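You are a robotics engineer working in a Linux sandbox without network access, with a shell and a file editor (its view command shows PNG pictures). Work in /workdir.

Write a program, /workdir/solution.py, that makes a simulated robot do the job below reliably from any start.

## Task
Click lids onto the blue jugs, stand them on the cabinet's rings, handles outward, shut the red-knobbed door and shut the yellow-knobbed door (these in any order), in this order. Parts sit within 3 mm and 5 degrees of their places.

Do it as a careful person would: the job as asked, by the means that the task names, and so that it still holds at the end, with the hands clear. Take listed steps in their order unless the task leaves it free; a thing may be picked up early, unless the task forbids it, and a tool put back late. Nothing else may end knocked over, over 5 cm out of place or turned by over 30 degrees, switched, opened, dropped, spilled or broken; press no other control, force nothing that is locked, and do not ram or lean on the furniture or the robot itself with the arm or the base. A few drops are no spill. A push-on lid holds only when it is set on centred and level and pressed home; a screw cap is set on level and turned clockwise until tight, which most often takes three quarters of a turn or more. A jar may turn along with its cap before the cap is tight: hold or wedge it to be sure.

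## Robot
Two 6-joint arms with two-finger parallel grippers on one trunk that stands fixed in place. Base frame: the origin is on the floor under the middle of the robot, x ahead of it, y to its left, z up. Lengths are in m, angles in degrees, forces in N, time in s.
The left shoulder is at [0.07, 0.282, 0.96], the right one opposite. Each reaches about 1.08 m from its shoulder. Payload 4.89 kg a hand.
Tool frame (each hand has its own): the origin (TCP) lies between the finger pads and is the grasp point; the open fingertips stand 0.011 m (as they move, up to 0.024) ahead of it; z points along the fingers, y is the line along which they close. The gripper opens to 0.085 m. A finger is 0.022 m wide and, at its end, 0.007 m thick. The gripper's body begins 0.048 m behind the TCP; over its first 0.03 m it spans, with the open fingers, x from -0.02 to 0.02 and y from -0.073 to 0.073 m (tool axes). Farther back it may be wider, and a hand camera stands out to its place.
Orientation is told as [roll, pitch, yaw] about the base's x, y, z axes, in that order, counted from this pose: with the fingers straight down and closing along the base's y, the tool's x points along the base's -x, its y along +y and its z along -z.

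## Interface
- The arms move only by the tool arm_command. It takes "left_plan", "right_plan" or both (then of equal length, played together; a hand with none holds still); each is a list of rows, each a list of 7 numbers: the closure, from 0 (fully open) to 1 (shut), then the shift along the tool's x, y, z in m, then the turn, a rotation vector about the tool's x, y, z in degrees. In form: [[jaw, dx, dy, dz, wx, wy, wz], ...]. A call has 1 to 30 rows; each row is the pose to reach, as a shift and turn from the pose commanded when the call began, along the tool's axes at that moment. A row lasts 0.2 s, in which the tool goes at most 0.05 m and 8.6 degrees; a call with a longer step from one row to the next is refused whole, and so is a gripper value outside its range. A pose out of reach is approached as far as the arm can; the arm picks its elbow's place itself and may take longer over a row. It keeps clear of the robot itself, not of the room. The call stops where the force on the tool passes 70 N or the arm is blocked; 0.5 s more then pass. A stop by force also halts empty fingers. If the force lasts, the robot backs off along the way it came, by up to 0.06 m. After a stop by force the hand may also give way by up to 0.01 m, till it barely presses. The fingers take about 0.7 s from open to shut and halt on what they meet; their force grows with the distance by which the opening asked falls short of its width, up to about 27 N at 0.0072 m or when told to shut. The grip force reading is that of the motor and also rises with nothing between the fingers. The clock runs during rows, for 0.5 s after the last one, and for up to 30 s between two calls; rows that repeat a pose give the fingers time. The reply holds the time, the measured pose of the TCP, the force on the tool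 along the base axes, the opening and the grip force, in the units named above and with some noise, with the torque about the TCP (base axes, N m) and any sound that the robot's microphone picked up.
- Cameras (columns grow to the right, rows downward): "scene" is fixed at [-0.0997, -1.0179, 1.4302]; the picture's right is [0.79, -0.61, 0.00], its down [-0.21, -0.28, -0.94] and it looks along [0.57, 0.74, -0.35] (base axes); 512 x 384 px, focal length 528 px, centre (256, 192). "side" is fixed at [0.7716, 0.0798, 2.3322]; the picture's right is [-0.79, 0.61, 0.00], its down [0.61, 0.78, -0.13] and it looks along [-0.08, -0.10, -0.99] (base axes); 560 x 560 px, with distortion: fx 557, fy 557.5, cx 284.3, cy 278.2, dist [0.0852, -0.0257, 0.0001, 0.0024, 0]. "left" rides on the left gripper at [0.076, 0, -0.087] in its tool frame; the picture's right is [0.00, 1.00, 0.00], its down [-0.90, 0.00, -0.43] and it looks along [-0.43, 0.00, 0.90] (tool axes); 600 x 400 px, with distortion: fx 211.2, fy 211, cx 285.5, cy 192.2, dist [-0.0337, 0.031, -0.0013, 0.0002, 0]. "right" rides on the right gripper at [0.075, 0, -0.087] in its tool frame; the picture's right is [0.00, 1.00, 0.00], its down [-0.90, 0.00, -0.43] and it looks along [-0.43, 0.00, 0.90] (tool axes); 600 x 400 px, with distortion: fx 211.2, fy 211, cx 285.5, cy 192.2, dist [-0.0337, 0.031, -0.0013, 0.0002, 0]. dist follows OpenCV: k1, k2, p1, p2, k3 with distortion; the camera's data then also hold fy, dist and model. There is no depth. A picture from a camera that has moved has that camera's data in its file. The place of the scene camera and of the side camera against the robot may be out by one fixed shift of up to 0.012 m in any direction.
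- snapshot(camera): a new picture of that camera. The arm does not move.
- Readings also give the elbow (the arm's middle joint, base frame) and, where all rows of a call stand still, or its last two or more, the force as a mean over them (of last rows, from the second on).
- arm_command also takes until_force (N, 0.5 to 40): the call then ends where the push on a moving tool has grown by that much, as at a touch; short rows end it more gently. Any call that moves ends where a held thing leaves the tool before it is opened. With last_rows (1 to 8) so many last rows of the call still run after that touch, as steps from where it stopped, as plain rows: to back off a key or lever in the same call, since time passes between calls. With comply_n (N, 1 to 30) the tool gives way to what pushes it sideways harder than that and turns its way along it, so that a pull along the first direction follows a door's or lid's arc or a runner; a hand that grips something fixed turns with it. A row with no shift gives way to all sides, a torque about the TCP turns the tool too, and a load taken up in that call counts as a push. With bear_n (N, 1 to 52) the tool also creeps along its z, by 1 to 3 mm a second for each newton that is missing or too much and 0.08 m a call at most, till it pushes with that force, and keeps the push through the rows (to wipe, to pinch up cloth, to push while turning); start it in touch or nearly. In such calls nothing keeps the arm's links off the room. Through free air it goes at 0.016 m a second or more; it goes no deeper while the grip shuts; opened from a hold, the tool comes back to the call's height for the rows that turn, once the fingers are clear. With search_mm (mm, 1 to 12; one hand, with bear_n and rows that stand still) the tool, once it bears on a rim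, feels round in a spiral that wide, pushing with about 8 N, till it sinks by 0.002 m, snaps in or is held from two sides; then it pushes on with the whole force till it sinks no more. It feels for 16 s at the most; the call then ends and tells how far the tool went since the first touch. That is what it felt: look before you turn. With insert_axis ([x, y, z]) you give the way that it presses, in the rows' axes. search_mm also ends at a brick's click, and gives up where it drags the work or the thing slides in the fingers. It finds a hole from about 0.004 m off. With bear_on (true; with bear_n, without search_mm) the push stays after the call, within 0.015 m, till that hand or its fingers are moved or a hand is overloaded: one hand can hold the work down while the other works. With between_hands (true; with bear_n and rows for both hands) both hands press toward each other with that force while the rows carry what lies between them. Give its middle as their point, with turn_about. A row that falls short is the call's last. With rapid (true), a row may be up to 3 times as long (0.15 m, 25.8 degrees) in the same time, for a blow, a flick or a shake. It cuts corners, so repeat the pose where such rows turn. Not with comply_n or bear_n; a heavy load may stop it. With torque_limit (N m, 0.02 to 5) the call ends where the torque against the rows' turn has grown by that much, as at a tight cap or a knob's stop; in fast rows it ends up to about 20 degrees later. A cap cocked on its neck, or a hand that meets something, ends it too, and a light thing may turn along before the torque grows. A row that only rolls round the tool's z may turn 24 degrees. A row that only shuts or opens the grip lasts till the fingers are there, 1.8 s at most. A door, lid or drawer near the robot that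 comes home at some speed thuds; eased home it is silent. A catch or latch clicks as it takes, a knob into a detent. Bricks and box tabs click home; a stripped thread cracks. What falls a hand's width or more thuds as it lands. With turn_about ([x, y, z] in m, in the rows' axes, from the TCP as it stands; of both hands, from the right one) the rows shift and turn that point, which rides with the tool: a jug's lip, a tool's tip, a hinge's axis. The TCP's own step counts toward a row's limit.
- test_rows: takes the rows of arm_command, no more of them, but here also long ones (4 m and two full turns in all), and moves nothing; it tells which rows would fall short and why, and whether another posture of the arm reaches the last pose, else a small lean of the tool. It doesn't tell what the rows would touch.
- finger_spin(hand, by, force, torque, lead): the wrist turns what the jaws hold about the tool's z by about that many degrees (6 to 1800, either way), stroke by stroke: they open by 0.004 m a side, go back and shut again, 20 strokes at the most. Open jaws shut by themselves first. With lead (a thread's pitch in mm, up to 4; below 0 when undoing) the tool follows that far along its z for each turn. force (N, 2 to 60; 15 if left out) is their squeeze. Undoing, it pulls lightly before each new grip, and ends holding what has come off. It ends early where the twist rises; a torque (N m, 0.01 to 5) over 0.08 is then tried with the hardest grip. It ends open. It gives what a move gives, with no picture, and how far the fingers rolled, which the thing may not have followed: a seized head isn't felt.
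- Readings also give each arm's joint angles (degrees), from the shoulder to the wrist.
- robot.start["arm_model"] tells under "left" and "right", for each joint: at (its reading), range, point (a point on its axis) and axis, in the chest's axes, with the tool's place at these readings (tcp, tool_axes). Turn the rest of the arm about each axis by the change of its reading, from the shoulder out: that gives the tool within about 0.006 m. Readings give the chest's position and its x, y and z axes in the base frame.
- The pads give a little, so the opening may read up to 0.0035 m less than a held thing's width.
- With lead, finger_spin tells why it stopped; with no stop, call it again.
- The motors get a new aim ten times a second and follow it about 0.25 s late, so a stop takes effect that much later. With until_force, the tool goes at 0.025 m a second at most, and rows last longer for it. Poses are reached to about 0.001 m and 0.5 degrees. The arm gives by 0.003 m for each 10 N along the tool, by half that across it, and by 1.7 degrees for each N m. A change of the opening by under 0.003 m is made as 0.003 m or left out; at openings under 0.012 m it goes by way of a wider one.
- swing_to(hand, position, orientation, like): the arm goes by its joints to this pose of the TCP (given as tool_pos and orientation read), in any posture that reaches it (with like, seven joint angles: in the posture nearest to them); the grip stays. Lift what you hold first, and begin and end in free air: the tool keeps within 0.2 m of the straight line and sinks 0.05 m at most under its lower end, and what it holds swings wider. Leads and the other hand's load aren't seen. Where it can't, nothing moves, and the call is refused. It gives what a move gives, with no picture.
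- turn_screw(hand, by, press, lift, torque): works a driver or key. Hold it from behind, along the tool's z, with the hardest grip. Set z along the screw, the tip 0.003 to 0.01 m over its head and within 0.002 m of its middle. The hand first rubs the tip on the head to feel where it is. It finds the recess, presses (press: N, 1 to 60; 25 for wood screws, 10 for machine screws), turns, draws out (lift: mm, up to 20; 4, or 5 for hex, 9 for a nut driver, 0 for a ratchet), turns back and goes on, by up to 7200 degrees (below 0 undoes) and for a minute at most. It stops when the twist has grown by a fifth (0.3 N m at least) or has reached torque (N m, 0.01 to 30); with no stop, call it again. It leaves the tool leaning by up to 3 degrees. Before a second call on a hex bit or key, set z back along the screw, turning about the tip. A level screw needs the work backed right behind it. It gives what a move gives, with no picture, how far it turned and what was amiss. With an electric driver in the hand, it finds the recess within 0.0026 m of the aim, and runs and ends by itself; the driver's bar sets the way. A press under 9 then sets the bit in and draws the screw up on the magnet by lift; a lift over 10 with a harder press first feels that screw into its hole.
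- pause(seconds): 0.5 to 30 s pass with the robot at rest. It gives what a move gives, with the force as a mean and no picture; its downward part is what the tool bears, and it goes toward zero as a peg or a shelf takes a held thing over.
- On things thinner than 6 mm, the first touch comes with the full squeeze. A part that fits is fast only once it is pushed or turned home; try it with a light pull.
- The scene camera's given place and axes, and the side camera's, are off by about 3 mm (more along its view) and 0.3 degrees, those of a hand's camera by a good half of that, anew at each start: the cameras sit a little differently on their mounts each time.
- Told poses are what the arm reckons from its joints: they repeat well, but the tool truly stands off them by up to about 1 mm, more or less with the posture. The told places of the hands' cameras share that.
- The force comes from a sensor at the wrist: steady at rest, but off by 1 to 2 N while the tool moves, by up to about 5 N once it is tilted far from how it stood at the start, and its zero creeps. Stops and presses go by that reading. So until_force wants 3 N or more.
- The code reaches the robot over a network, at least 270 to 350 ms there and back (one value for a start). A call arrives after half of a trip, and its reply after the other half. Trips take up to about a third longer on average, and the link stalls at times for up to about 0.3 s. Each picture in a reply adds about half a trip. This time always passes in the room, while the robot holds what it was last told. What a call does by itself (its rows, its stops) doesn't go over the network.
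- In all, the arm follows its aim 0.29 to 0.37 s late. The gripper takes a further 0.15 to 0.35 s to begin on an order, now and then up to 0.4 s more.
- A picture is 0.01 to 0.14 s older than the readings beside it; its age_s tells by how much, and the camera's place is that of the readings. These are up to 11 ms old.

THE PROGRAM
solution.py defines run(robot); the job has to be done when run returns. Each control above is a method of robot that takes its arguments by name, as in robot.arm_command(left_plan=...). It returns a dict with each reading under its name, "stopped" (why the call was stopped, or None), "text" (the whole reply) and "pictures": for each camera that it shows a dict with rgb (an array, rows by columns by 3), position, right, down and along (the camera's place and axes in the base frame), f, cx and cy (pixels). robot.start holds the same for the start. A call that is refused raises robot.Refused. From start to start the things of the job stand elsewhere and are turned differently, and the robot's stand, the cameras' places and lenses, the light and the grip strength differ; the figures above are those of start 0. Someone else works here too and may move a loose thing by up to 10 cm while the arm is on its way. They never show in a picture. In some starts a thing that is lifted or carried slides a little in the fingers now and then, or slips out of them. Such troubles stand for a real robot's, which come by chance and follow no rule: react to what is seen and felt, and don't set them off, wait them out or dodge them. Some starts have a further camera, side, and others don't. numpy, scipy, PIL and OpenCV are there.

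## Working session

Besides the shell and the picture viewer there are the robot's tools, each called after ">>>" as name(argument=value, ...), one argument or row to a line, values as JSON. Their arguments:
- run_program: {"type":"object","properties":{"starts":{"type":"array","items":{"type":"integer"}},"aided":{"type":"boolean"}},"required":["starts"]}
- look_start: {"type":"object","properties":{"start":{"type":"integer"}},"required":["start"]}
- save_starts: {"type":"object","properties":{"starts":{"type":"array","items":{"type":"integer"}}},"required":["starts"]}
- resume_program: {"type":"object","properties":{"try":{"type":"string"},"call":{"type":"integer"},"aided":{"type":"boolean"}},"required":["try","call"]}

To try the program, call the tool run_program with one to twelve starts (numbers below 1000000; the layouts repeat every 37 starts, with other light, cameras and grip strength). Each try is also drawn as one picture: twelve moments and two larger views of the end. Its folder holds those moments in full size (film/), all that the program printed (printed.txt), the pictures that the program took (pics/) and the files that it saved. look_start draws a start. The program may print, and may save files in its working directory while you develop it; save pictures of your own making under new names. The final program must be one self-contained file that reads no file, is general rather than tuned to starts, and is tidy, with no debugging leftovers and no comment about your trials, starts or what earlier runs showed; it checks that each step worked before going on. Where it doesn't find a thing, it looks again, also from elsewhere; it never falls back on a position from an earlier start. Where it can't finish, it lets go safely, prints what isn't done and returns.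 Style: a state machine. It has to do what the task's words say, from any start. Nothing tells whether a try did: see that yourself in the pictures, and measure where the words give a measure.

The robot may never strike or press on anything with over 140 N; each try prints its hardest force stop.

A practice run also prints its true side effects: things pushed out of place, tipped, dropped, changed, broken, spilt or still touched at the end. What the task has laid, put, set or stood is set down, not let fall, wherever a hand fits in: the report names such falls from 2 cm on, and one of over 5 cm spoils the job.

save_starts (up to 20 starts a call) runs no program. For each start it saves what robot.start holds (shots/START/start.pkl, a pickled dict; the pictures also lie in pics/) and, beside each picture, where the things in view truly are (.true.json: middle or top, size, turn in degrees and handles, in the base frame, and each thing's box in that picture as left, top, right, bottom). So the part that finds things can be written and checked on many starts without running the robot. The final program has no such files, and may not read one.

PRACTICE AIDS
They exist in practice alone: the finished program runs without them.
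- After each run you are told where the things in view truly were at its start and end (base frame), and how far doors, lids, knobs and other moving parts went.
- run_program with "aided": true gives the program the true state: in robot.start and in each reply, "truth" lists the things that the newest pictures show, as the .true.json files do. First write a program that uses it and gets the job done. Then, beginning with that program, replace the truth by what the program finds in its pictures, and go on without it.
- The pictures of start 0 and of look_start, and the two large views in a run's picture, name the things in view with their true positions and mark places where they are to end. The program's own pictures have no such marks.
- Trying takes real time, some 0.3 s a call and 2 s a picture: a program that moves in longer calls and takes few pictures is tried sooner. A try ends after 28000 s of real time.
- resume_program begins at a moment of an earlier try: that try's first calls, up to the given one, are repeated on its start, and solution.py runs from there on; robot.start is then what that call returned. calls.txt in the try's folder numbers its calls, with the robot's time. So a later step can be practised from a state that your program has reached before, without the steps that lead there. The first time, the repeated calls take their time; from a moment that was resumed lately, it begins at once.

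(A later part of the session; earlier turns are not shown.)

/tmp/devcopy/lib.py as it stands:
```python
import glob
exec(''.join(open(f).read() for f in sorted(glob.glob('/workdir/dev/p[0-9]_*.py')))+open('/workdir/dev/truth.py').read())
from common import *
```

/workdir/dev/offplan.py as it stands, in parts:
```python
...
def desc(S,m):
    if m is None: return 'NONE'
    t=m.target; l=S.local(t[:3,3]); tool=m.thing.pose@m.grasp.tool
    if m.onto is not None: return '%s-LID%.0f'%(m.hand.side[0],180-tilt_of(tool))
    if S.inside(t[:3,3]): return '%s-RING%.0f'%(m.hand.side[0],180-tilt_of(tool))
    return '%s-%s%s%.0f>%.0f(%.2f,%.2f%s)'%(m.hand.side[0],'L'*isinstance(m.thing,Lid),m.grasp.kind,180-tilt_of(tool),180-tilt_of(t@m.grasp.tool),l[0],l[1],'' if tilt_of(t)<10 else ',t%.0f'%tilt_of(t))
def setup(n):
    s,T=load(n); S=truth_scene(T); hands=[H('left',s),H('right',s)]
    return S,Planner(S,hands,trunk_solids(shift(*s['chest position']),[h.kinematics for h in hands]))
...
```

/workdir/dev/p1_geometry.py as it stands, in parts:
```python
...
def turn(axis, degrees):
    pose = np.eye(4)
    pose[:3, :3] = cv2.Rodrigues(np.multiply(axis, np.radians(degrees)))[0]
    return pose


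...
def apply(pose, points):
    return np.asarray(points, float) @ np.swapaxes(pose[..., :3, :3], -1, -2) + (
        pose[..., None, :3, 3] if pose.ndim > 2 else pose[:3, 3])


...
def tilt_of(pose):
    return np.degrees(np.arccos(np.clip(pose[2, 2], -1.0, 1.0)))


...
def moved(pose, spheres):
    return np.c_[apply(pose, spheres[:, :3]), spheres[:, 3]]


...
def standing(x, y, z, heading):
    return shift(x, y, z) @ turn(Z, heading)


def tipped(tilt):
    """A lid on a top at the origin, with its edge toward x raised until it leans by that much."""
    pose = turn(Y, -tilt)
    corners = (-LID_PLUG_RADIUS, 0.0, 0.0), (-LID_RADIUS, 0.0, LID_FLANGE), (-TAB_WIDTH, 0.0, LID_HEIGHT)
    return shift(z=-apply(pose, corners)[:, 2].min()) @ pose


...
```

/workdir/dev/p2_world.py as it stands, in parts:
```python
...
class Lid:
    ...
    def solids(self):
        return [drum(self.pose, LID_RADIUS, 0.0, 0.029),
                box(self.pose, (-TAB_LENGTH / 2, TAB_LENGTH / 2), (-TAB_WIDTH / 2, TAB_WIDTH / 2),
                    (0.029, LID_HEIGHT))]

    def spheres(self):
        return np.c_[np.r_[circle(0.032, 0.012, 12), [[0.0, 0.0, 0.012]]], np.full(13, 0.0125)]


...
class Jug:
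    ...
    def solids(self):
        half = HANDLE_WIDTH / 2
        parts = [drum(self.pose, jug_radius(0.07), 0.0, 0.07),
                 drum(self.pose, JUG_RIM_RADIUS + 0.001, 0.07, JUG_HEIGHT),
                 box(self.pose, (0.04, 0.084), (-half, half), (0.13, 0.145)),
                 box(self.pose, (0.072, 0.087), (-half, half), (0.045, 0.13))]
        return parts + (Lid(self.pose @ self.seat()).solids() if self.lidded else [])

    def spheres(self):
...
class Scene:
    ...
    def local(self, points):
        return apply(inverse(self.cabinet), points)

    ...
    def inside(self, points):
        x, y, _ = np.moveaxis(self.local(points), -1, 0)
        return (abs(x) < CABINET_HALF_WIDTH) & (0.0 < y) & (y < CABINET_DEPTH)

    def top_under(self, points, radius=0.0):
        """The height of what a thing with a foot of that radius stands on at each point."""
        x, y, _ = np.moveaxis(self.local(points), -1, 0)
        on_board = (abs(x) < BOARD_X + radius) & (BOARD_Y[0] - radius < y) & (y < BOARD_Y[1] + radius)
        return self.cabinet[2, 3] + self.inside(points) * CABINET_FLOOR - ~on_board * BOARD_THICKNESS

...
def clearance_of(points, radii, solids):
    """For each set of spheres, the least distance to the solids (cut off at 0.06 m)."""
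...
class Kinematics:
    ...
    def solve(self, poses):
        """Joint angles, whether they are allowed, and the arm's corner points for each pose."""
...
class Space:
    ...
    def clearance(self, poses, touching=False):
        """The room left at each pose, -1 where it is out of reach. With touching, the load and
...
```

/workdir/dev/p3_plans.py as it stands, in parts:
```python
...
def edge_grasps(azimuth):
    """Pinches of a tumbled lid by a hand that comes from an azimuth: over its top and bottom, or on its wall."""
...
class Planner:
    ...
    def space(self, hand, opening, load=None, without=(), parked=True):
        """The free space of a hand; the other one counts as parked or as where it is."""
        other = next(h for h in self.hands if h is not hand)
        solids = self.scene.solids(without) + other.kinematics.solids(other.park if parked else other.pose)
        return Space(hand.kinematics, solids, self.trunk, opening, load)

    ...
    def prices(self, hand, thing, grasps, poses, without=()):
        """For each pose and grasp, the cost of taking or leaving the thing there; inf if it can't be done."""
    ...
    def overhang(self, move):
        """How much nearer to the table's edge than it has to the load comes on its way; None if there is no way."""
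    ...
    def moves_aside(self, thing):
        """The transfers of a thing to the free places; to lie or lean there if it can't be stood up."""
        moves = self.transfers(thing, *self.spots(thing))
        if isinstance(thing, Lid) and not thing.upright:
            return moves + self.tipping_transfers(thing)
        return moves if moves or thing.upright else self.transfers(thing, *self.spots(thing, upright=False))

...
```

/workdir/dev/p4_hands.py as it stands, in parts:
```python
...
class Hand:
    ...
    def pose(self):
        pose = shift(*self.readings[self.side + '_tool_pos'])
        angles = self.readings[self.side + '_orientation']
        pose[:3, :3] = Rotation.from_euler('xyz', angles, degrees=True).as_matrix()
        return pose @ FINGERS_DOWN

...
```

```bash
cd /workdir/dev; cat p6_things.py
```

```text
# --------------------------------------------------------------------------- finding jugs and lids


def lathe(*profile):
    return np.concatenate([circle(radius, height) for radius, height in profile])


def mouth(radius, height):
    """A circle drawn out to a spout opposite the handle."""
    points = circle(1.0, 0.0, 72)
    off_spout = np.degrees(np.arccos(-points[:, 0]))
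    return points * (radius + 0.0045 * np.maximum(1.0 - off_spout / 30.0, 0.0) ** 1.5)[:, None] + height * Z


def jug_parts():
    along = unit(np.gradient(HANDLE[:, :2], axis=0))
    corners = [(out * a, side * b) for a, b in ((0.5, 0.3), (0.225, 0.5)) for out in (1, -1) for side in (1, -1)]
    sections = [[(r + out * thick * up, side * wide, h - out * thick * ahead) for out, side in corners]
                for (r, h, thick, wide), (ahead, up) in zip(HANDLE, along)]
    return [lathe((JUG_FOOT_RADIUS, 0.0), (0.0366, 0.004), (0.0429, 0.12)),
            np.r_[lathe((0.0429, 0.118), (0.0443, 0.121)), mouth(JUG_RIM_RADIUS, JUG_HEIGHT)],
            *(np.array(a + b) for a, b in zip(sections, sections[1:]))]


LID_SHAPE = Shape([lathe((LID_PLUG_RADIUS, 0.0), (LID_PLUG_RADIUS, 0.0205)),
                   lathe((LID_RADIUS, 0.0205), (LID_RADIUS, LID_FLANGE), (0.02, 0.03))], layered=True)
TUMBLED_LID_SHAPE = Shape(LID_SHAPE.parts + [lathe((0.011, 0.03), (0.011, LID_HEIGHT))])
BODY = Shape(jug_parts()[:2], haze=0.5)
HANDLED_BODY = Shape(jug_parts())
OPEN_JUG_SHAPE = Shape(jug_parts(), [mouth(0.0444, JUG_HEIGHT - 0.0008)], haze=0.5)
LIDDED_JUG_SHAPE = Shape(jug_parts() + [LID_SHAPE.parts[1] + LID_SEAT * Z], haze=0.5)
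DEEP_BLUE = 0.28  # a lid is bluer than this, a jug paler
SURE, LIKELY = 0.55, 0.4  # merits of a sighting


def shape_of(thing):
    if isinstance(thing, Lid):
        return LID_SHAPE if thing.upright else TUMBLED_LID_SHAPE
    return LIDDED_JUG_SHAPE if thing.lidded else OPEN_JUG_SHAPE


def fit_resting(views, thing, screens, reaches=WIDE, spread=0.008):
    """Fits the pose of a thing that stands or lies about where it is thought to."""
    if tilt_of(thing.pose) > 1.0 or not thing.upright:
        middle = shift(*thing.middle)
        centred = inverse(middle) @ thing.pose
        return fit(views, shape_of(thing),
                   lambda values, _: middle @ nudge(values[:6]) @ centred @ nudge([0, 0, 0, 0, 0, values[6]]),
                   (spread, spread, 0.002, 0.02, 0.02, 0.1, 0.08), screens, reaches)
    found = fit(views, shape_of(thing), lambda values, _: slid(thing.pose, values),
                (spread, spread, 0.0005, 1e-6 if isinstance(thing, Lid) else 0.1), screens, reaches)
    shows_handle = np.sum(found.points[:, 0] > 0.06) >= 6
    found.pose = slid(thing.pose, found.values * [1, 1, 0, shows_handle])
    return found


def fit_again(views, thing, screens):
    """Fits a resting thing close to its known pose, or farther off where that is clearly better."""
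    close, far = (fit_resting(views, thing, screens, reaches) for reaches in (NARROW, WIDE))
    return far if far.support > close.support + 0.02 else close


def fit_tumbled(views, thing, screens, reaches=WIDE, shape=None):
    """Fits the pose of a thing that may lean any way."""
    middle = shift(*thing.middle)
    centred = inverse(middle) @ thing.pose
    return fit(views, shape or shape_of(thing), lambda values, _: middle @ nudge(values) @ centred,
               [0.01] * 3 + [0.25] * 3, screens, reaches)


def fit_held(view, thing, screens):
    """Fits the pose of a thing in the fingers, in which it may have slid down or swung."""
    twist, swing, swings = 0.015, 0.06, (10.0, -10.0)
    if isinstance(thing, Lid):
        twist, swing, swings = (0.004, 0.004, ()) if thing.upright else (0.06, swing, swings)

    def attempt(reaches, slide, swing, sunk=0.0, swung=0.0):
        held = turn(Y, swung) @ inverse(view.tool) @ thing.pose
        return fit([view], shape_of(thing),
                   lambda values, _: shift(z=values[6] - sunk) @ view.tool @ nudge(values[:6]) @ held,
                   (0.0007, 0.001, 0.0007, twist, swing, twist, slide), screens, reaches)

    slips = [(sunk, 0.0) for sunk in (0.0, 0.006, 0.012)] + [(0.002, swung) for swung in swings]
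    still = max((attempt(reaches, 0.0005, 0.004) for reaches in (NARROW, WIDE)), key=lambda found: found.support)
    slipped = max((attempt(WIDE, 0.004, swing, *slip) for slip in slips), key=lambda found: found.support)
    return slipped if slipped.support > still.support + 0.08 else still


def handle_turn(views, jug, scene, screens):
    """By how much a supposed jug is to be turned about its axis for its handle to lie on blue."""
    turns, merits = np.arange(0.0, 360.0, 12.0), []
    for degrees in turns:
        turned = replace(jug, pose=jug.pose @ turn(Z, degrees))
        merit = 0.0 if scene.has_room_for(turned) else -np.inf
        for view in views if merit == 0.0 else ():
            points, normals, _ = HANDLED_BODY.outline(view, turned.pose)
            seen = (points[:, 0] > 0.052) & view.sees(apply(turned.pose, points), screens)
            pixels, across = view.project(apply(turned.pose, points[seen])), normals[seen]
            falls = view.sample(view.blue, pixels - 1.5 * across) - view.sample(view.blue, pixels + 3.0 * across)
            merit += np.sum(np.clip(falls, -0.1, 0.1) - 0.01)
        merits.append(merit)
    return turns[np.argmax(merits)]


def blue_spots(views, scene, window, height, templates, count):
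    """The places in a window of the cabinet's plan where, at a height over the board, the pairs of
    points of a template lie inside and outside something blue; each with its template's number."""
    step, margin = 0.005, 22
    (left, right), (front, back) = window
    plan = np.mgrid[left - margin * step:right + margin * step:step,
                    front - margin * step:back + margin * step:step, 0:1][..., 0]
    points = apply(scene.cabinet, np.moveaxis(plan, 0, -1)) + height * Z
    screens = scene.screens()
    maps = np.float32([np.where(view.sees(points, screens), view.sample(view.blue, view.project(points)), np.nan)
                       for view in views])

    def offset(point):
        i, j = np.round(np.divide(point[:2], step)).astype(int) + margin
        return maps[:, i:maps.shape[1] - 2 * margin + i, j:maps.shape[2] - 2 * margin + j]

    votes = []
    for inner, outer in templates:
        total, seen = 0.0, len(inner) / 2
        for a, b in zip(inner, outer):
            fall = np.clip(offset(a) - offset(b), -0.1, 0.1)
            total, seen = total + np.nansum(fall, axis=0), seen + np.isfinite(fall).sum(axis=0)
        votes.append(total / seen)
    best = np.max(votes, axis=0)
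    peaks = np.argwhere((best == ndimage.maximum_filter(best, 11)) & (best > 0.025))
    peaks = peaks[np.argsort(-best[tuple(peaks.T)])[:count]]
    return zip(points[tuple(peaks.T + margin)], np.argmax(votes, axis=0)[tuple(peaks.T)])


def guesses(views, scene):
    """Supposed things that would explain the blue spots on the table, and in and on the cabinet."""
    discs = [(circle(0.039, 0.0, 24), circle(0.055, 0.0, 24))]
    border = np.array([(x, y, 0.0) for x in (-1.0, -0.5, 0.0, 0.5, 1.0) for y in (-1.0, 0.0, 1.0)
                       if abs(x) == 1.0 or y])
    outer = border * [0.06, 0.06, 0.0] + 0.04 * X * border * (border[:, 1:2] == 0.0)
    headings = np.arange(0, 180, 15)
    oblongs = [[apply(turn(Z, heading), points) for points in (border * [0.06, 0.028, 0.0], outer)]
               for heading in headings]
    table = (-0.85, 0.85), (TABLE_EDGE - 0.03, 0.3)
    cabinet = (-CABINET_HALF_WIDTH, CABINET_HALF_WIDTH), (0.0, CABINET_DEPTH)
    for window, level, count in ((table, -BOARD_THICKNESS / 3, 7), (cabinet, CABINET_FLOOR, 3),
                                 (cabinet, CABINET_HEIGHT, 1)):

        def places(height, templates):
            for (x, y, z), k in blue_spots(views, scene, window, level + height, templates, count):
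                top = scene.top_under((x, y, z), 0.03) if window is table else z - height
                yield x, y, top, headings[k] + heading_of(scene.cabinet[:3, 0])

        yield from (Lid(standing(*place)) for place in places(LID_FLANGE, discs))
        yield from (Jug(standing(*place)) for place in places(JUG_HEIGHT + 0.003, discs))
        for way in ('left', 'on handle', 'propped'):
            for *point, heading in places(LYING_WAYS[way][0], oblongs):
                yield from (Jug(lying(*point, heading + back, way)) for back in (0, 180))


def shows_lid(views, pose, screens):
    """Whether the views show the deep blue of a lid where one at that pose would be."""
    points = apply(pose, circle(0.025, LID_FLANGE, 12))
    blues = np.concatenate([np.zeros(2)] + [view.sample(view.blue, view.project(points[view.sees(points, screens)]))
                                            for view in views])
    return np.median(blues) > DEEP_BLUE


def find_tab(views, pose, screens):
    """By how much the tab of a lid is turned from the x axis of its pose, and how plainly it shows."""
    turns = np.arange(-90.0, 90.0, 3.0)
    frames = np.array([pose @ turn(Z, degrees) for degrees in turns])
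    edges = [((-0.013, -0.006, 0.0455), (0.013, -0.006, 0.0455), 8),
             ((-0.013, 0.006, 0.0455), (0.013, 0.006, 0.0455), 8),
             ((-0.015, 0.006, 0.029), (0.015, 0.006, 0.029), 9),
             ((0.016, -0.005, 0.029), (0.016, 0.005, 0.029), 3)]
    merits = np.zeros(len(turns))
    for view in (view for view in views if apply(inverse(pose), view.camera[:3, 3])[2] > LID_HEIGHT):
        eye = inverse(frames) @ view.camera[:, 3]
        for a, b, count in edges:
            facing = np.c_[np.sign(eye[:, :2]), np.ones(len(turns))][:, None]
            points = apply(frames, np.linspace(a, b, count) * facing)
            pixels = view.project(points)
            across = 1.2 * unit(pixels[:, -1:] - pixels[:, :1])[..., ::-1] * [1.0, -1.0]
            steps = (view.sample(view.light, pixels + across) - view.sample(view.light, pixels - across))
            merits += count * np.sqrt(abs(np.mean(steps * view.sees(points, screens), axis=1)))
    merits = ndimage.gaussian_filter1d(merits, 1.0, mode='wrap') / max(28 * len(views), 1)
    return turns[merits.argmax()], merits.max() - np.median(merits)


def door_angle(views, scene, colour):
    """How far a door stands open, by its knob; None if the views don't show the knob."""
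    angles = np.arange(-3.0, DOOR_STOP + 3.0, 0.5)
    knobs = np.array([apply(scene.door_frame(colour, angle), KNOB) for angle in angles])
    merits = np.zeros(len(angles))
    for view in views:
        tint = view.colours[colour]
        size = view.focal[0] * KNOB_RADIUS / np.linalg.norm(knobs - view.camera[:3, 3], axis=1)
        inner, outer = (view.sample(tint, view.project(knobs)[:, None]
                                    + size[:, None, None] * circle(radius, 0.0, 12)[:, :2]) for radius in (0.45, 1.9))
        merits += np.maximum(inner.mean(axis=1) - np.percentile(outer, 75, axis=1) - 0.02, 0.0) * view.sees(knobs)
    best = merits.argmax()
    near = (abs(angles - angles[best]) < 6.0) * np.maximum(merits - merits[best] / 2, 0.0)
    return float(np.clip(near @ angles / near.sum(), 0.0, DOOR_STOP)) if merits[best] > 0.08 else None


def nearest_views(views, thing, screens):
    showing = [view for view in views if view.sees(thing.middle + circle(0.04, 0.0, 6), screens).mean() > 0.4]
    return sorted(showing, key=lambda view: np.linalg.norm(view.camera[:3, 3] - thing.middle))[:4]


def merit_of(found):
    return found.support * min(1.0, found.count / 80)


def fit_jug(views, pose, scene, fitter):
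    """Finds the handle of a jug whose body is at a pose, and whether it has a lid; returns it with its merit."""
    screens = scene.screens()
    pose = pose @ turn(Z, handle_turn(views, Jug(pose), scene, screens))
    jug = max((Jug(fitter(views, Jug(pose, tab), screens).pose, tab) for tab in (None, 0.0)),
              key=lambda jug: merit_of(fit_resting(views, jug, screens, NARROW)))
    found = fit_again(views, jug, screens)
    jug.pose, seat = found.pose, found.pose @ jug.seat()
    if merit_of(found) > LIKELY and shows_lid(views, seat, screens):
        jug.turn_tab(find_tab(views, seat, screens)[0])
    return jug, merit_of(found)


def resting_things(views, scene):
    """The jugs and lids that may stand or lie on a top, each with its merit."""
    screens = scene.screens()
    for thing in guesses(views, scene):
        near = nearest_views(views, thing, screens)
        found = fit_resting(near, thing, screens)
        if isinstance(thing, Jug) and merit_of(found) > 0.2:
            yield fit_jug(near, found.pose, scene, fit_resting)
        elif merit_of(found) > LIKELY and shows_lid(near, found.pose, screens):
            yield Lid(found.pose @ turn(Z, find_tab(near, found.pose, screens)[0])), merit_of(found)


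def out_of_true(thing, scene):
    return tilt_of(thing.pose) > 6.0 or not scene.rests(thing)


def tumbled_jugs(views, scene):
    """Further jugs that may lean on something, each with its merit."""
    screens = scene.screens()
    for thing in guesses(views, scene):
        if isinstance(thing, Jug) and scene.off_things(thing.middle) > 0.0:
            near = nearest_views(views, thing, screens)
            found = fit_tumbled(near, thing, screens, LOOSE, BODY)
            if merit_of(found) > 0.25:
                jug, merit = fit_jug(near, found.pose, scene, fit_tumbled)
                if out_of_true(jug, scene):
                    yield jug, merit - 0.05


def deep_blue_spots(views, scene):
    """The places, away from the known things, that nearly all views show in the deep blue of a lid."""
    grid = np.mgrid[-0.8:0.8:0.015, TABLE_EDGE:0.27:0.015, -0.005:CABINET_HEIGHT + 0.06:0.015]
    points, screens = apply(scene.cabinet, np.moveaxis(grid, 0, -1)), scene.screens()
    seen = np.array([view.sees(points, screens) for view in views])
    blue = seen & [view.sample(view.blue, view.project(points)) > DEEP_BLUE for view in views]
    share = blue.sum(axis=0) / (seen.sum(axis=0) + 0.5) * (scene.off_things(points) > 0.008)
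    mass = ndimage.gaussian_filter(share ** 4, 1.0)
    peaks = np.argwhere((mass == ndimage.maximum_filter(mass, 7)) & (mass > 0.15))
    return points[tuple(peaks[np.argsort(-mass[tuple(peaks.T)])[:5]].T)]


def tumbled_lids(views, scene):
    """Further lids that may lie any way, or on something, each with its merit."""
    screens = scene.screens()
    ways = [turn(Z, heading) @ turn(Y, tilt) @ shift(z=-0.018)
            for tilt, step in ((0, 360), (40, 90), (80, 45), (120, 60), (155, 90), (180, 360))
            for heading in range(0, 360, step)]
    for point in deep_blue_spots(views, scene):
        near = nearest_views(views, Lid(shift(*point - LID_FLANGE * Z)), screens)
        fits = [fit_tumbled(near, Lid(shift(*point) @ way, False), screens, LOOSE) for way in ways]
        fits = [fit_tumbled(near, Lid(found.pose, False), screens) for found in sorted(fits, key=merit_of)[-6:]]
        tabs = [find_tab(near, found.pose, screens) for found in fits]
        best = np.argmax([merit_of(found) + max(plainness - 0.06, 0.0) for found, (_, plainness) in zip(fits, tabs)])
        lid = Lid(fits[best].pose @ turn(Z, tabs[best][0]), False)
        if out_of_true(lid, scene):
            yield lid, merit_of(fits[best]) - 0.05


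def unmoved_things(views, scene, remembered):
    """The remembered things that are still about where they were, or hidden on their rings; each with its merit."""
    for thing in (thing for thing in remembered if not thing.missed):
        screens = Scene(scene.cabinet, scene.doors, [other for other in remembered if other is not thing]).screens()
        found = fit_again(nearest_views(views, thing, screens), thing, screens)
        if merit_of(found) > 0.45:
            thing.pose = found.pose
            yield thing, merit_of(found) + 0.1
        elif isinstance(thing, Jug) and thing.placed and min(scene.doors.values()) < 45.0:
            yield thing, 1.0


def likeliest(merits, kind, least, scene):
    """The supposed things of a kind, up to their number, that have the most merit and room beside each other."""
    chosen, beside = [], Scene(jugs=scene.jugs if kind is Lid else [])
    for thing in sorted(merits, key=merits.get, reverse=True):
        if (isinstance(thing, kind) and merits[thing] > least and scene.has_room_for(thing)
                and beside.off_things(thing.middle) > 0.002 and not any(collide(thing, other) for other in chosen)):
            chosen.append(thing)
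    return chosen[:JUG_COUNT]


def inherit(things, remembered):
    """Takes each new one of the things for the likest remembered one that is missing; returns the others of these."""
    def unlikeness(old):
        return np.linalg.norm(old.middle - thing.middle) + (isinstance(old, Jug) and old.lidded != thing.lidded)

    missing = [old for old in remembered if old not in things]
    for thing in things:
        if thing not in remembered and missing:
            old = missing.pop(np.argmin([unlikeness(old) for old in missing]))
            thing.failures = old.failures
            if isinstance(old, Jug) and old.clicked:
                thing.clicked, thing.tab = True, thing.tab if thing.lidded and thing.upright else old.tab
    return missing


def take_stock(views, scene, jugs, lids):
    """Puts the jugs and lids that the views show into the scene, with what is known of the remembered ones;
    returns the merit of each."""
    scene.jugs, scene.lids = [], []
    merits = dict([*resting_things(views, scene), *unmoved_things(views, scene, jugs + lids)])
    scene.jugs = likeliest(merits, Jug, SURE + 0.05, scene)
    if len(scene.jugs) < JUG_COUNT:
        merits.update(tumbled_jugs(views, scene))
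        scene.jugs = likeliest(merits, Jug, LIKELY, scene)
    looking_bare = [jug for jug in scene.jugs if not jug.lidded]
    scene.lost = inherit(scene.jugs, jugs)
    for jug in scene.jugs:
        jug.tab = jug.tab if jug.clicked else None
    scene.lids = likeliest({lid: merits[lid] for lid in lids if lid in merits}, Lid, SURE, scene)
    merits.update(tumbled_lids(views, scene))
    if len(likeliest(merits, Lid, SURE, scene)) + sum(jug.clicked for jug in jugs) > JUG_COUNT:
        for jug in looking_bare:
            jug.tab, jug.clicked = None, False
    scene.lids = likeliest(merits, Lid, LIKELY, scene)[:JUG_COUNT - sum(jug.clicked for jug in scene.jugs)]
    inherit(scene.lids, lids)
    return {thing: merits[thing] for thing in scene.jugs + scene.lids}


def cabinet_as_seen(views, scene):
    """The pose of the cabinet, which a push may have shifted, by the rings that the views show."""
    found = fit(views, RINGS, lambda values, _: slid(scene.cabinet, values), (0.005, 0.005, 0.0003, 0.005),
                scene.screens())
    return found.pose if found.support > 0.4 and found.count >= 20 else scene.cabinet


def foot_offset(view, ring):
    """Where a jug's foot stands in the frame of its ring, by the gap that shows between the foot
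    and the ring's line; None if the view doesn't show that."""
    radii, gaps = np.arange(0.025, 0.052, 0.0004), np.arange(0.0, 0.0125, 0.0002)
    line = RING_RADIUS + np.arange(-0.003, 0.0031, 0.0002)[:, None, None]
    foot, inner, outer = line - gaps[:, None], line - RING_LINE / 2, line + RING_LINE / 2
    centred_gap, blur = RING_RADIUS - JUG_FOOT_RADIUS + 0.0006, 1.1
    offsets = np.mgrid[-0.005:0.0051:0.0001, -0.005:0.0051:0.0001].reshape(2, -1).T
    misfits = []
    for way in circle(1.0, 0.0, 90)[np.arange(-16, 17)]:
        points = apply(ring, way * radii[:, None])
        if not view.sees(points).all():
            continue
        pixels = view.project(points)
        beside = view.project(apply(ring, way * radii[0] + 0.001 * np.cross(Z, way)))
        width = blur * np.ptp(radii) / abs(np.linalg.det([pixels[-1] - pixels[0], unit(beside - pixels[0])]))
        body, band_start, band_end = (special.ndtr((edge - radii) / width)
                                      for edge in (foot, np.maximum(inner, foot), outer))
        model = np.stack([np.ones_like(body), band_end - band_start, body], -1)
        profile = view.sample(view.blue, pixels)
        shares = profile @ model
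        blues = np.linalg.solve(np.swapaxes(model, -1, -2) @ model + 1e-6 * np.eye(3), shares[..., None])[..., 0]
        errors = (profile @ profile - np.sum(blues * shares, -1) * (blues[..., 1:] >= 0.0).all(-1)).min(axis=0)
        misfits.append(np.interp(centred_gap - offsets @ way[:2], gaps, np.log(errors / errors.min())))
    misfit = np.mean(misfits, axis=0) if len(misfits) >= 15 else np.ones(1)
    return offsets[misfit.argmin()] if misfit.min() < 0.7 else None
```

```bash
cd /workdir/dev; cat p4_hands.py devlog.py hook.py; cat offplan.py
```

```text
# -------------------------------------------------------------------------------- driving the arms


class Trouble(Exception):
    """A step did not work out."""


class Shortfall(Trouble):
    """An arm came only part of the way to a pose."""


class Hand:
    """One arm with its gripper and camera: sends poses as rows and keeps the newest readings."""

    ROWS = 30

    def __init__(self, robot, side, readings, chest):
        self.robot, self.side, self.readings = robot, side, readings
        self.kinematics = Kinematics(robot.start['arm_model'][side], chest)
        self.outward = np.sign(self.kinematics.base[1])
        self.park = hand_pose(self.kinematics.base + [0.36, 0.14 * self.outward, 0.24], 15.0 * self.outward)
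        self.eye = apply(inverse(self.pose), robot.start['pictures'][side]['position'])
        self.mount = np.eye(4)  # how the camera stands off its told pose
        self.aim = self.pose
        self.opening = FULL_OPENING
        self.heard = ''
        self.load = None
        self.held = None  # the load's pose in the tool's frame

    @property
    def pose(self):
        pose = shift(*self.readings[self.side + '_tool_pos'])
        angles = self.readings[self.side + '_orientation']
        pose[:3, :3] = Rotation.from_euler('xyz', angles, degrees=True).as_matrix()
        return pose @ FINGERS_DOWN

    @property
    def parked(self):
        return gap(self.pose, self.park)[0] < 0.01

    @property
    def width(self):
        return self.readings[self.side + '_gripper_width']

    @property
    def force(self):
        return np.array(self.readings[self.side + '_ft_force'])

    def holding(self, pose):
        """The tool's pose that brings the load to a pose."""
        return pose @ inverse(self.held)

    def look(self):
        return View(self.robot.snapshot(camera=self.side)['pictures'][self.side], self)

    def send(self, poses, **options):
        """Plays the poses as the rows of one call; returns why it stopped early, if it did."""
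        steps = inverse(self.aim) @ np.array(poses)
        turns = Rotation.from_matrix(steps[:, :3, :3]).as_rotvec(degrees=True)
        closure = np.full(len(steps), np.clip(1.0 - self.opening / FULL_OPENING, 0.0, 1.0))
        plan = {self.side + '_plan': np.c_[closure, steps[:, :3, 3], turns].tolist()}
        try:
            reply = self.robot.arm_command(**plan, **options)
        except self.robot.Refused as refusal:
            raise Trouble(f'the {self.side} arm refused a move: {refusal}') from refusal
        self.readings.update(reply)
        self.heard = ' '.join(line for line in reply['text'].splitlines() if line.startswith('heard'))
        self.aim = self.pose if reply['stopped'] or 'out of reach' in reply['text'] else poses[-1]
        if self.load is not None:
            self.load.pose = self.pose @ self.held
            if 'left the tool' in (reply['stopped'] or ''):
                raise Trouble(f'the {self.load.name} has slipped out of the fingers')
        return reply['stopped']

    def go(self, goal, speed=0.2, tolerance=0.002):
        """Moves straight through free air, easing in and out."""
        for _ in range(3):
            distance, angle = gap(self.aim, goal)
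            rows = max(7.5 * distance / speed, angle / 5.3 * max(1.0, 0.12 / speed), 2.0)
            calls = int(np.ceil(rows / (self.ROWS - 1)))
            parts = np.linspace(0.0, 1.0, int(np.ceil(rows / calls)) + 1)[1:]
            for end in along(self.aim, goal, np.arange(1, calls + 1) / calls):
                stopped = self.send([*along(self.aim, end, parts ** 2 * (3.0 - 2.0 * parts)), end])
                if stopped:
                    raise Trouble(f'the {self.side} arm was stopped: {stopped}')
            distance, angle = gap(self.pose, goal)
            if distance < tolerance and angle < 1.0:
                return
            self.aim = self.pose
        if distance > 0.005 or angle > 3.0:
            raise Shortfall(f'the {self.side} arm fell short of a pose')

    def follow(self, way):
        """Goes through the way points; False if there are none."""
        for pose in way or ():
            self.go(pose, 0.22 if self.load is None else 0.15)
        return bool(way)

    def feel(self, goal, force, step=0.005):
        """Moves straight and slowly until it meets that much force; returns the way that is left."""
        line = between(self.aim, goal, step, 1.0)
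        for first in range(0, len(line), self.ROWS):
            if self.send(line[first:first + self.ROWS], until_force=force):
                break
        return gap(self.pose, goal)[0]

    def grip(self, opening):
        if opening != self.opening:
            self.opening = opening
            self.send([self.aim])

    def press_down(self, sound, limit):
        """Pushes down in small steps up to a force; True if the sound was heard."""
        start = self.aim
        self.send([start] * 2)
        slack = self.force[2]
        for depth in np.arange(0.003, 0.03, 0.003):
            stopped = self.send([shift(z=-depth) @ start] * 3)
            if stopped or sound in self.heard or self.force[2] - slack > limit:
                break
        heard = sound in self.heard
        self.go(shift(z=min(self.pose[2, 3] - start[2, 3], 0.0)) @ start, 0.06)
        return heard


# ---- DEV LOGGING
import pickle, time, sys, traceback, copy
np.set_printoptions(precision=1, suppress=True, linewidth=200)
LOG = open('log.txt', 'w'); REC = []; CALLS = [0]; JOB = [None]; T0 = time.time()
def log(*a): print(*a, file=LOG, flush=True)
def short(t): return 'touch' if t and 'as much as was asked' in t else t
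class Proxy:
    def __init__(s, robot): s.r = robot; s.start = robot.start; s.Refused = robot.Refused; s.truth = None; s.time = 0
    def arm_command(s, **k):
        rep = s.r.arm_command(**k); CALLS[0] += 1; s.time = rep['time']
        side = 'left' if 'left_plan' in k else 'right'
        h = [l for l in rep['text'].splitlines() if l.startswith('heard')]
        if rep['stopped'] or h: log('      #%d %s stop=%r F=%s w=%.4f %s' % (CALLS[0], side[0], short(rep["stopped"]), np.array(rep[side + '_ft_force']), rep[side + '_gripper_width'], h), np.array(rep[side + '_tool_pos']) * 1000 if short(rep['stopped']) not in (None, 'touch') else '')
        return rep
    def snapshot(s, **k):
        rep = s.r.snapshot(**k); CALLS[0] += 1; s.truth = rep.get('truth'); s.pic = dict(rep['pictures'][k['camera']]); s.pic.pop('rgb'); return rep
def plain(t): return dict(kind=type(t).__name__, pose=t.pose.copy(), tab=getattr(t, 'tab', None), clicked=getattr(t, 'clicked', None), id=id(t))
_look = Hand.look
def look(hand):
    v = _look(hand); v.n = CALLS[0]; v.truth = hand.robot.truth; S = JOB[0].scene
    REC.append(dict(n=v.n, pic=hand.robot.pic, side=hand.side, tool=hand.pose, width=hand.width, mount=hand.mount.copy(), truth=v.truth, state=JOB[0].now,
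                    cabinet=S.cabinet, doors=dict(S.doors), things=[plain(t) for t in S.jugs + S.lids], load=id(hand.load), thing=id(JOB[0].move.thing) if JOB[0].move else None,
                    kind=JOB[0].move.grasp.kind if JOB[0].move else None))
    pickle.dump(REC, open('dump.pkl', 'wb'))
    return v
Hand.look = look
def err(thing, T, pose=None):
    if not T: return ''
    pose = thing.pose if pose is None else pose
    isjug = isinstance(thing, Jug); c = apply(pose, [0.0178, 0, 0.0735] if isjug else [0, 0, 0.023])
    C = [t for t in T if t['name'] == ('small blue jug' if isjug else 'blue lid')]
    if not C: return 'not in truth'
    t = min(C, key=lambda t: np.linalg.norm(t['centre'] - c))
    return 'err %s %s dyaw %.0f tilt %s/%.0f' % (((c - t['centre']) * 1000), ((apply(pose, [0.0805, 0, 0.093]) - t['handles'][0]) * 1000) if isjug else '',
        wrap(2 * (heading_of(pose[:3, 1]) - t['yaw'])) / 2, t['tilt'], tilt_of(pose))
_locate = Job.locate
def locate(s, thing, views):
    before = thing.pose; scr = s.scene.screens((thing,)); f = fit_again(views, thing, scr); g = fit_resting(views[-1:], replace(thing, pose=f.pose), scr, NARROW)
    log('    locate #%d %s n%d sup %.2f/%.2f cnt %d moved %s %.1fdeg' % (views[-1].n, type(thing).__name__, len(views), f.support, g.support, g.count, (f.pose - before)[:3, 3] * 1000, gap(f.pose, before)[1]), err(thing, views[-1].truth, f.pose))
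    _locate(s, thing, views)
Job.locate = locate
_fit_held = fit_held
def fit_held(view, thing, screens):
    f = _fit_held(view, thing, screens)
    log('    held #%d %s sup %.2f cnt %d w %.4f Fz %.1f moved %s %.1fdeg' % (view.n, type(thing).__name__, f.support, f.count, view.hand.width, view.hand.force[2], (f.pose - thing.pose)[:3, 3] * 1000, gap(f.pose, thing.pose)[1]), err(thing, view.truth, f.pose))
    return f
_ring = cabinet_as_seen
def cabinet_as_seen(views, scene):
    c = scene.cabinet; r = _ring(views, scene); log('    cabinet seen off', (inverse(c) @ r)[:3, 3] * 1000); return r
_foot = foot_offset
def foot_offset(view, ring):
    r = _foot(view, ring); T = [t for t in view.truth or [] if t['name'] == 'blue lid']
    log('    foot #%d' % view.n, None if r is None else r * 1000, 'true', min([apply(inverse(ring), t['centre'])[:2] * 1000 for t in T], key=np.linalg.norm) if T else ''); return r
_on = Job.on_ring
def on_ring(s, jug):
    o = inverse(s.scene.nearest_ring(jug)) @ jug.pose; r = _on(s, jug); log('    off ring', o[:3, 3] * 1000, '%.1fdeg' % heading_of(o[:3, 0]), r); return r
Job.on_ring = on_ring
_door = door_angle
def door_angle(views, scene, colour):
    r = _door(views, scene, colour); log('    door', colour, r, [t['now'] for t in (views[-1].truth or []) if colour in t['name'] and 'now' in t] if views else ''); return r
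_lower = Job.lower
def lower(s, pose):
    r = _lower(s, pose); log('    lowered to %.1f' % (r * 1000)); return r
Job.lower = lower
_feel = Hand.feel
def feel(h, goal, force, step=0.005):
    r = _feel(h, goal, force, step)
    if r > 0.002: log('    feel left %.1f' % (r * 1000))
    return r
Hand.feel = feel
_stock = take_stock
def take_stock(views, scene, remembered):
    R = _stock(views, scene, remembered); T = [t for v in views for t in (v.truth or [])]
    log('  stock from %d views; doors %s cabinet %s %.1f' % (len(views), scene.doors, scene.cabinet[:3, 3] * 1000, heading_of(scene.cabinet[:3, 0])), [(t['pivot'], t['now']) for t in {t['name']: t for t in T if 'door' in t['name']}.values()])
    for t in scene.jugs + scene.lids: log('    ', type(t).__name__, scene.local(t.pose[:3, 3]) * 1000, 'kept' * (t in remembered), getattr(t, 'tab', ''), getattr(t, 'clicked', ''), 'DOUBT' * (t in R), err(t, T))
    return R
def desc(S, m):
    t = m.target; l = S.local(t[:3, 3]); tool = m.thing.pose @ m.grasp.tool; f = S.local(m.thing.pose[:3, 3])
    return '%s %s %s %.0f>%.0f (%.2f,%.2f)>(%.2f,%.2f) %s c%.1f' % (m.hand.side, type(m.thing).__name__, m.grasp.kind, 180 - tilt_of(tool), 180 - tilt_of(t @ m.grasp.tool), f[0], f[1], l[0], l[1], 'lie' * int(tilt_of(t) > 30), m.cost)
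def wrap_state(name):
    f = getattr(Job, name)
    def g(s):
        s.now = name; log('%s #%d t=%.0f real=%.0f' % (name.upper() if name == 'approach' else ' ' + name, CALLS[0], s.hands[0].robot.time, time.time() - T0), desc(s.scene, s.move) if name == 'approach' else '')
        if time.time() - T0 > CAP and name != 'finish': log('TIME CAP'); return s.finish
        try: return f(s)
        except Trouble as e: log('TROUBLE', name, e); raise
    g.__name__ = name; setattr(Job, name, g)
for _n in 'find_cabinet survey choose approach take carry set_down seat_lid press_lid shelve centre inspect make_way open_door shut_door recover finish'.split(): wrap_state(_n)
CAP = 2600; Job.MOST_TROUBLES = 10
def run(robot):
    JOB[0] = Job(Proxy(robot))
    try: JOB[0].run()
    except Exception: log('CRASH', traceback.format_exc()); raise
    log('END', dict(JOB[0].tries), 'real=%.0f' % (time.time() - T0))


# ---- DEV HOOK: a forced drop on one long carry
DROP = dict(done=False)
_follow = Hand.follow
def follow(hand, way):
    job = JOB[0]
    if 'rng' not in DROP:
        DROP['rng'] = rng = np.random.default_rng(int(np.sum(hand.robot.start['pictures']['left']['rgb'][::7, ::7].astype(np.int64))) + SALT)
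        DROP['kind'] = rng.choice(KINDS); DROP['skip'] = int(rng.integers(2)); log('HOOK', DROP['kind'], DROP['skip'])
    if way and job.now == 'carry' and not DROP['done'] and hand.load is not None:
        kind = 'lid' if isinstance(hand.load, Lid) else 'jug'
        pts = [hand.aim] + list(way); seg = np.array([gap(a, b)[0] for a, b in zip(pts, pts[1:])])
        if kind == DROP['kind'] and seg.sum() > 0.3:
            DROP['skip'] -= 1
            if DROP['skip'] < 0:
                DROP['done'] = True
                at = DROP['rng'].uniform(0.08, 0.85) * seg.sum(); k = int(np.searchsorted(np.cumsum(seg), at))
                for p in way[:k]: hand.go(p, 0.15)
                part = 1 - (np.cumsum(seg)[k] - at) / seg[k]
                line = between(pts[k], pts[k + 1], 0.022, 4.0); m = int(part * len(line))
                if m > 22: hand.go(line[m - 8], 0.15); line = line[m - 7:]; m = 7
                line = line[:m + 4]; steps = inverse(hand.aim) @ line
                rows = np.c_[np.where(np.arange(len(line)) >= m - 1, 0.0 if job.move.grasp.kind == 'body' else 0.55, 1.0), steps[:, :3, 3], Rotation.from_matrix(steps[:, :3, :3]).as_rotvec(degrees=True)]
                rep = hand.robot.arm_command(**{hand.side + '_plan': rows.tolist()}); hand.readings.update(rep); hand.aim = hand.pose
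                hand.load.pose = line[min(m, len(line) - 1)] @ hand.held
                log('FORCED DROP at', job.scene.local(hand.load.pose[:3, 3]) * 1000, job.move.grasp.kind)
                hand.opening = 0.04; hand.grip(0.0); hand.load.missed = True; hand.load = None
                raise Trouble('forced drop')
    return _follow(hand, way)
Hand.follow = follow
SALT = 0; KINDS = ['jug', 'jug', 'jug', 'lid']
from lib import *
import sys,time
class H:
    def __init__(s,side,st):
        s.side=side; s.kinematics=Kinematics(st['arm_model'][side],shift(*st['chest position'])); sg=1 if side=='left' else -1
        s.park=s.pose=hand_pose(s.kinematics.base+[0.36,0.14*sg,0.24],sg*15)
def desc(S,m):
    if m is None: return 'NONE'
    t=m.target; l=S.local(t[:3,3]); tool=m.thing.pose@m.grasp.tool
    if m.onto is not None: return '%s-LID%.0f'%(m.hand.side[0],180-tilt_of(tool))
    if S.inside(t[:3,3]): return '%s-RING%.0f'%(m.hand.side[0],180-tilt_of(tool))
    return '%s-%s%s%.0f>%.0f(%.2f,%.2f%s)'%(m.hand.side[0],'L'*isinstance(m.thing,Lid),m.grasp.kind,180-tilt_of(tool),180-tilt_of(t@m.grasp.tool),l[0],l[1],'' if tilt_of(t)<10 else ',t%.0f'%tilt_of(t))
def setup(n):
    s,T=load(n); S=truth_scene(T); hands=[H('left',s),H('right',s)]
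    return S,Planner(S,hands,trunk_solids(shift(*s['chest position']),[h.kinematics for h in hands]))
def simulate(S,P):
    out=[]
    for it in range(16):
        if all(j.placed for j in S.jugs): return out,True
        m=P.next_move() or (out.append('CLEAR') or P.clearing_move()); out.append(desc(S,m))
        if m is None: break
        if m.door: out.append('DOOR %s %.0f'%m.door)
        if (S.doors.update({m.door[0]:m.door[1]}) if m.door else 0) or P.overhang(m)>0.01: out[-1]+='!EDGE'
        if m.door: S.doors[m.door[0]]=112.0
        if m.onto is not None:
            S.lids.remove(m.thing); m.onto.tab=heading_of((inverse(m.onto.pose)@m.target)[:3,0]); m.onto.clicked=True
        else:
            m.thing.left.append(m.thing.pose)
            if isinstance(m.thing,Jug): m.thing.placed=bool(S.inside(m.target[:3,3]))
            m.thing.pose=m.target
            if isinstance(m.thing,Lid) and tilt_of(m.target)<90:
                m.thing.upright=True; p=m.target[:3,3]; m.thing.pose=standing(*p[:2],S.top_under(p),heading_of(m.target[:3,1]))
    return out,False
if __name__=='__main__':
  for n in map(int,sys.argv[1:]):
    S,P=setup(n); t=time.time(); out,ok=simulate(S,P)
    print(n,'OK' if ok else 'FAIL',len(out),'%.0fs'%(time.time()-t),*out,flush=True)
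```

```bash
cd /workdir/dev; cat > q44.py <<'EOF'
from offplan import *
np.set_printoptions(precision=2,suppress=True)
def case(seed):
    rng=np.random.default_rng(seed); S,P=setup(seed%37); S.lids.pop(rng.integers(3)); tilt=rng.choice([78,78,150,180,180])
    while True:
        p=apply(S.cabinet,(rng.uniform(-0.5,0.45),rng.uniform(-0.16,0.14),0)); lid=Lid(standing(*p[:2],S.top_under(p),rng.uniform(0,360))@tipped(tilt)@turn(Z,rng.uniform(0,360)),False)
        sp=moved(lid.pose,lid.spheres())
        if not S.inside(p) and clearance_of(sp[None,:,:3],sp[:,3],[s for s in S.solids() if not s.support])[0]>0.002: break
    S.lids.append(lid); return S,P,lid
if __name__=='__main__':
  for seed in map(int,sys.argv[1:]):
    S,P,lid=case(seed); print(seed,tilt_of(lid.pose),S.local(lid.middle))
    for hand in P.hands:
        for az in range(0,360,30):
            G=edge_grasps(az); pr=P.prices(hand,lid,G,lid.pose)[0]
            if np.isfinite(pr).any(): print(hand.side,az,[(g.kind,'%.0f'%(180-tilt_of(lid.pose@g.tool)),'%.1f'%p) for g,p in zip(G,pr) if p<np.inf])
    t=time.time(); M=P.moves_aside(lid); print(len(M),time.time()-t)
    for m in sorted(M,key=lambda m:m.cost)[:5]: print(desc(S,m),m.cost,P.overhang(m))
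EOF
OMP_NUM_THREADS=1 python q44.py 2 3
```

```text
2 78.0 [ 0.18 -0.13  0.05]
0 0.7599804401397705
3 78.0 [-0.08 -0.04  0.05]
0 0.8515682220458984
```

```bash
cd /workdir/dev; cat > q45.py <<'EOF'
from q44 import *
S,P,lid=case(2)
hand=P.hands[1]
for az in range(0,360,30):
    G=edge_grasps(az)
    for g in G[:1]:
        tool=lid.pose@g.tool; sp=P.space(hand,g.opening,without=(lid,))
        print(az,g.kind,tool[:3,2],S.local(tool[:3,3]),hand.kinematics.solve(tool[None])[:2],sp.clearance(tool[None]))
EOF
OMP_NUM_THREADS=1 python q45.py
```

```text
0 edge [ 0.37 -0.92  0.15] [ 0.14 -0.09  0.04] (array([[ 32.81, 100.2 ,   0.  , -28.63, 165.89,  25.83]]), array([False])) [-1.]
30 edge [ 0.39 -0.69  0.62] [ 0.15 -0.1   0.01] (array([[ 28.89, 113.09,   0.  , -67.58, 142.01,  75.55]]), array([False])) [-1.]
60 edge [ 0.3  -0.27  0.91] [ 0.17 -0.12 -0.  ] (array([[ 19.69, 120.21,   0.  , -71.85, 110.98,  90.18]]), array([False])) [-1.]
90 edge [0.14 0.22 0.97] [ 0.19 -0.13 -0.01] (array([[  7.72, 121.26,   0.  , -68.6 ,  78.7 , 102.1 ]]), array([False])) [-1.]
120 edge [-0.06  0.65  0.76] [ 0.21 -0.14  0.  ] (array([[ -2.4 , 115.62,   0.  , -57.73,  49.95, 118.94]]), array([False])) [-1.]
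150 edge [-0.25  0.9   0.35] [ 0.23 -0.14  0.03] (array([[ -7.63, 104.57,   0.  , -29.3 ,  30.4 , 153.16]]), array([False])) [-1.]
180 edge [-0.37  0.92 -0.15] [ 0.23 -0.14  0.05] (array([[  -7.61,   84.08,   20.31,   31.9 ,   30.52, -152.65]]), array([ True])) [-0.02]
210 edge [-0.39  0.69 -0.62] [ 0.23 -0.13  0.08] (array([[  -2.92,   66.46,   42.25,   74.3 ,   48.24, -120.51]]), array([ True])) [-0.02]
240 edge [-0.3   0.27 -0.91] [ 0.21 -0.11  0.09] (array([[   5.45,   60.14,   45.74,   89.  ,   72.6 , -104.78]]), array([ True])) [-0.03]
270 edge [-0.14 -0.22 -0.97] [ 0.18 -0.1   0.1 ] (array([[ 15.68,  59.89,  45.3 ,  93.87,  99.83, -94.14]]), array([ True])) [-0.02]
300 edge [ 0.06 -0.65 -0.76] [ 0.16 -0.09  0.08] (array([[ 25.1 ,  65.11,  42.88,  91.96, 127.72, -83.5 ]]), array([ True])) [-0.04]
330 edge [ 0.25 -0.9  -0.35] [ 0.14 -0.09  0.06] (array([[ 31.3 ,  74.97,  36.18,  74.77, 154.18, -63.53]]), array([False])) [-1.]
```

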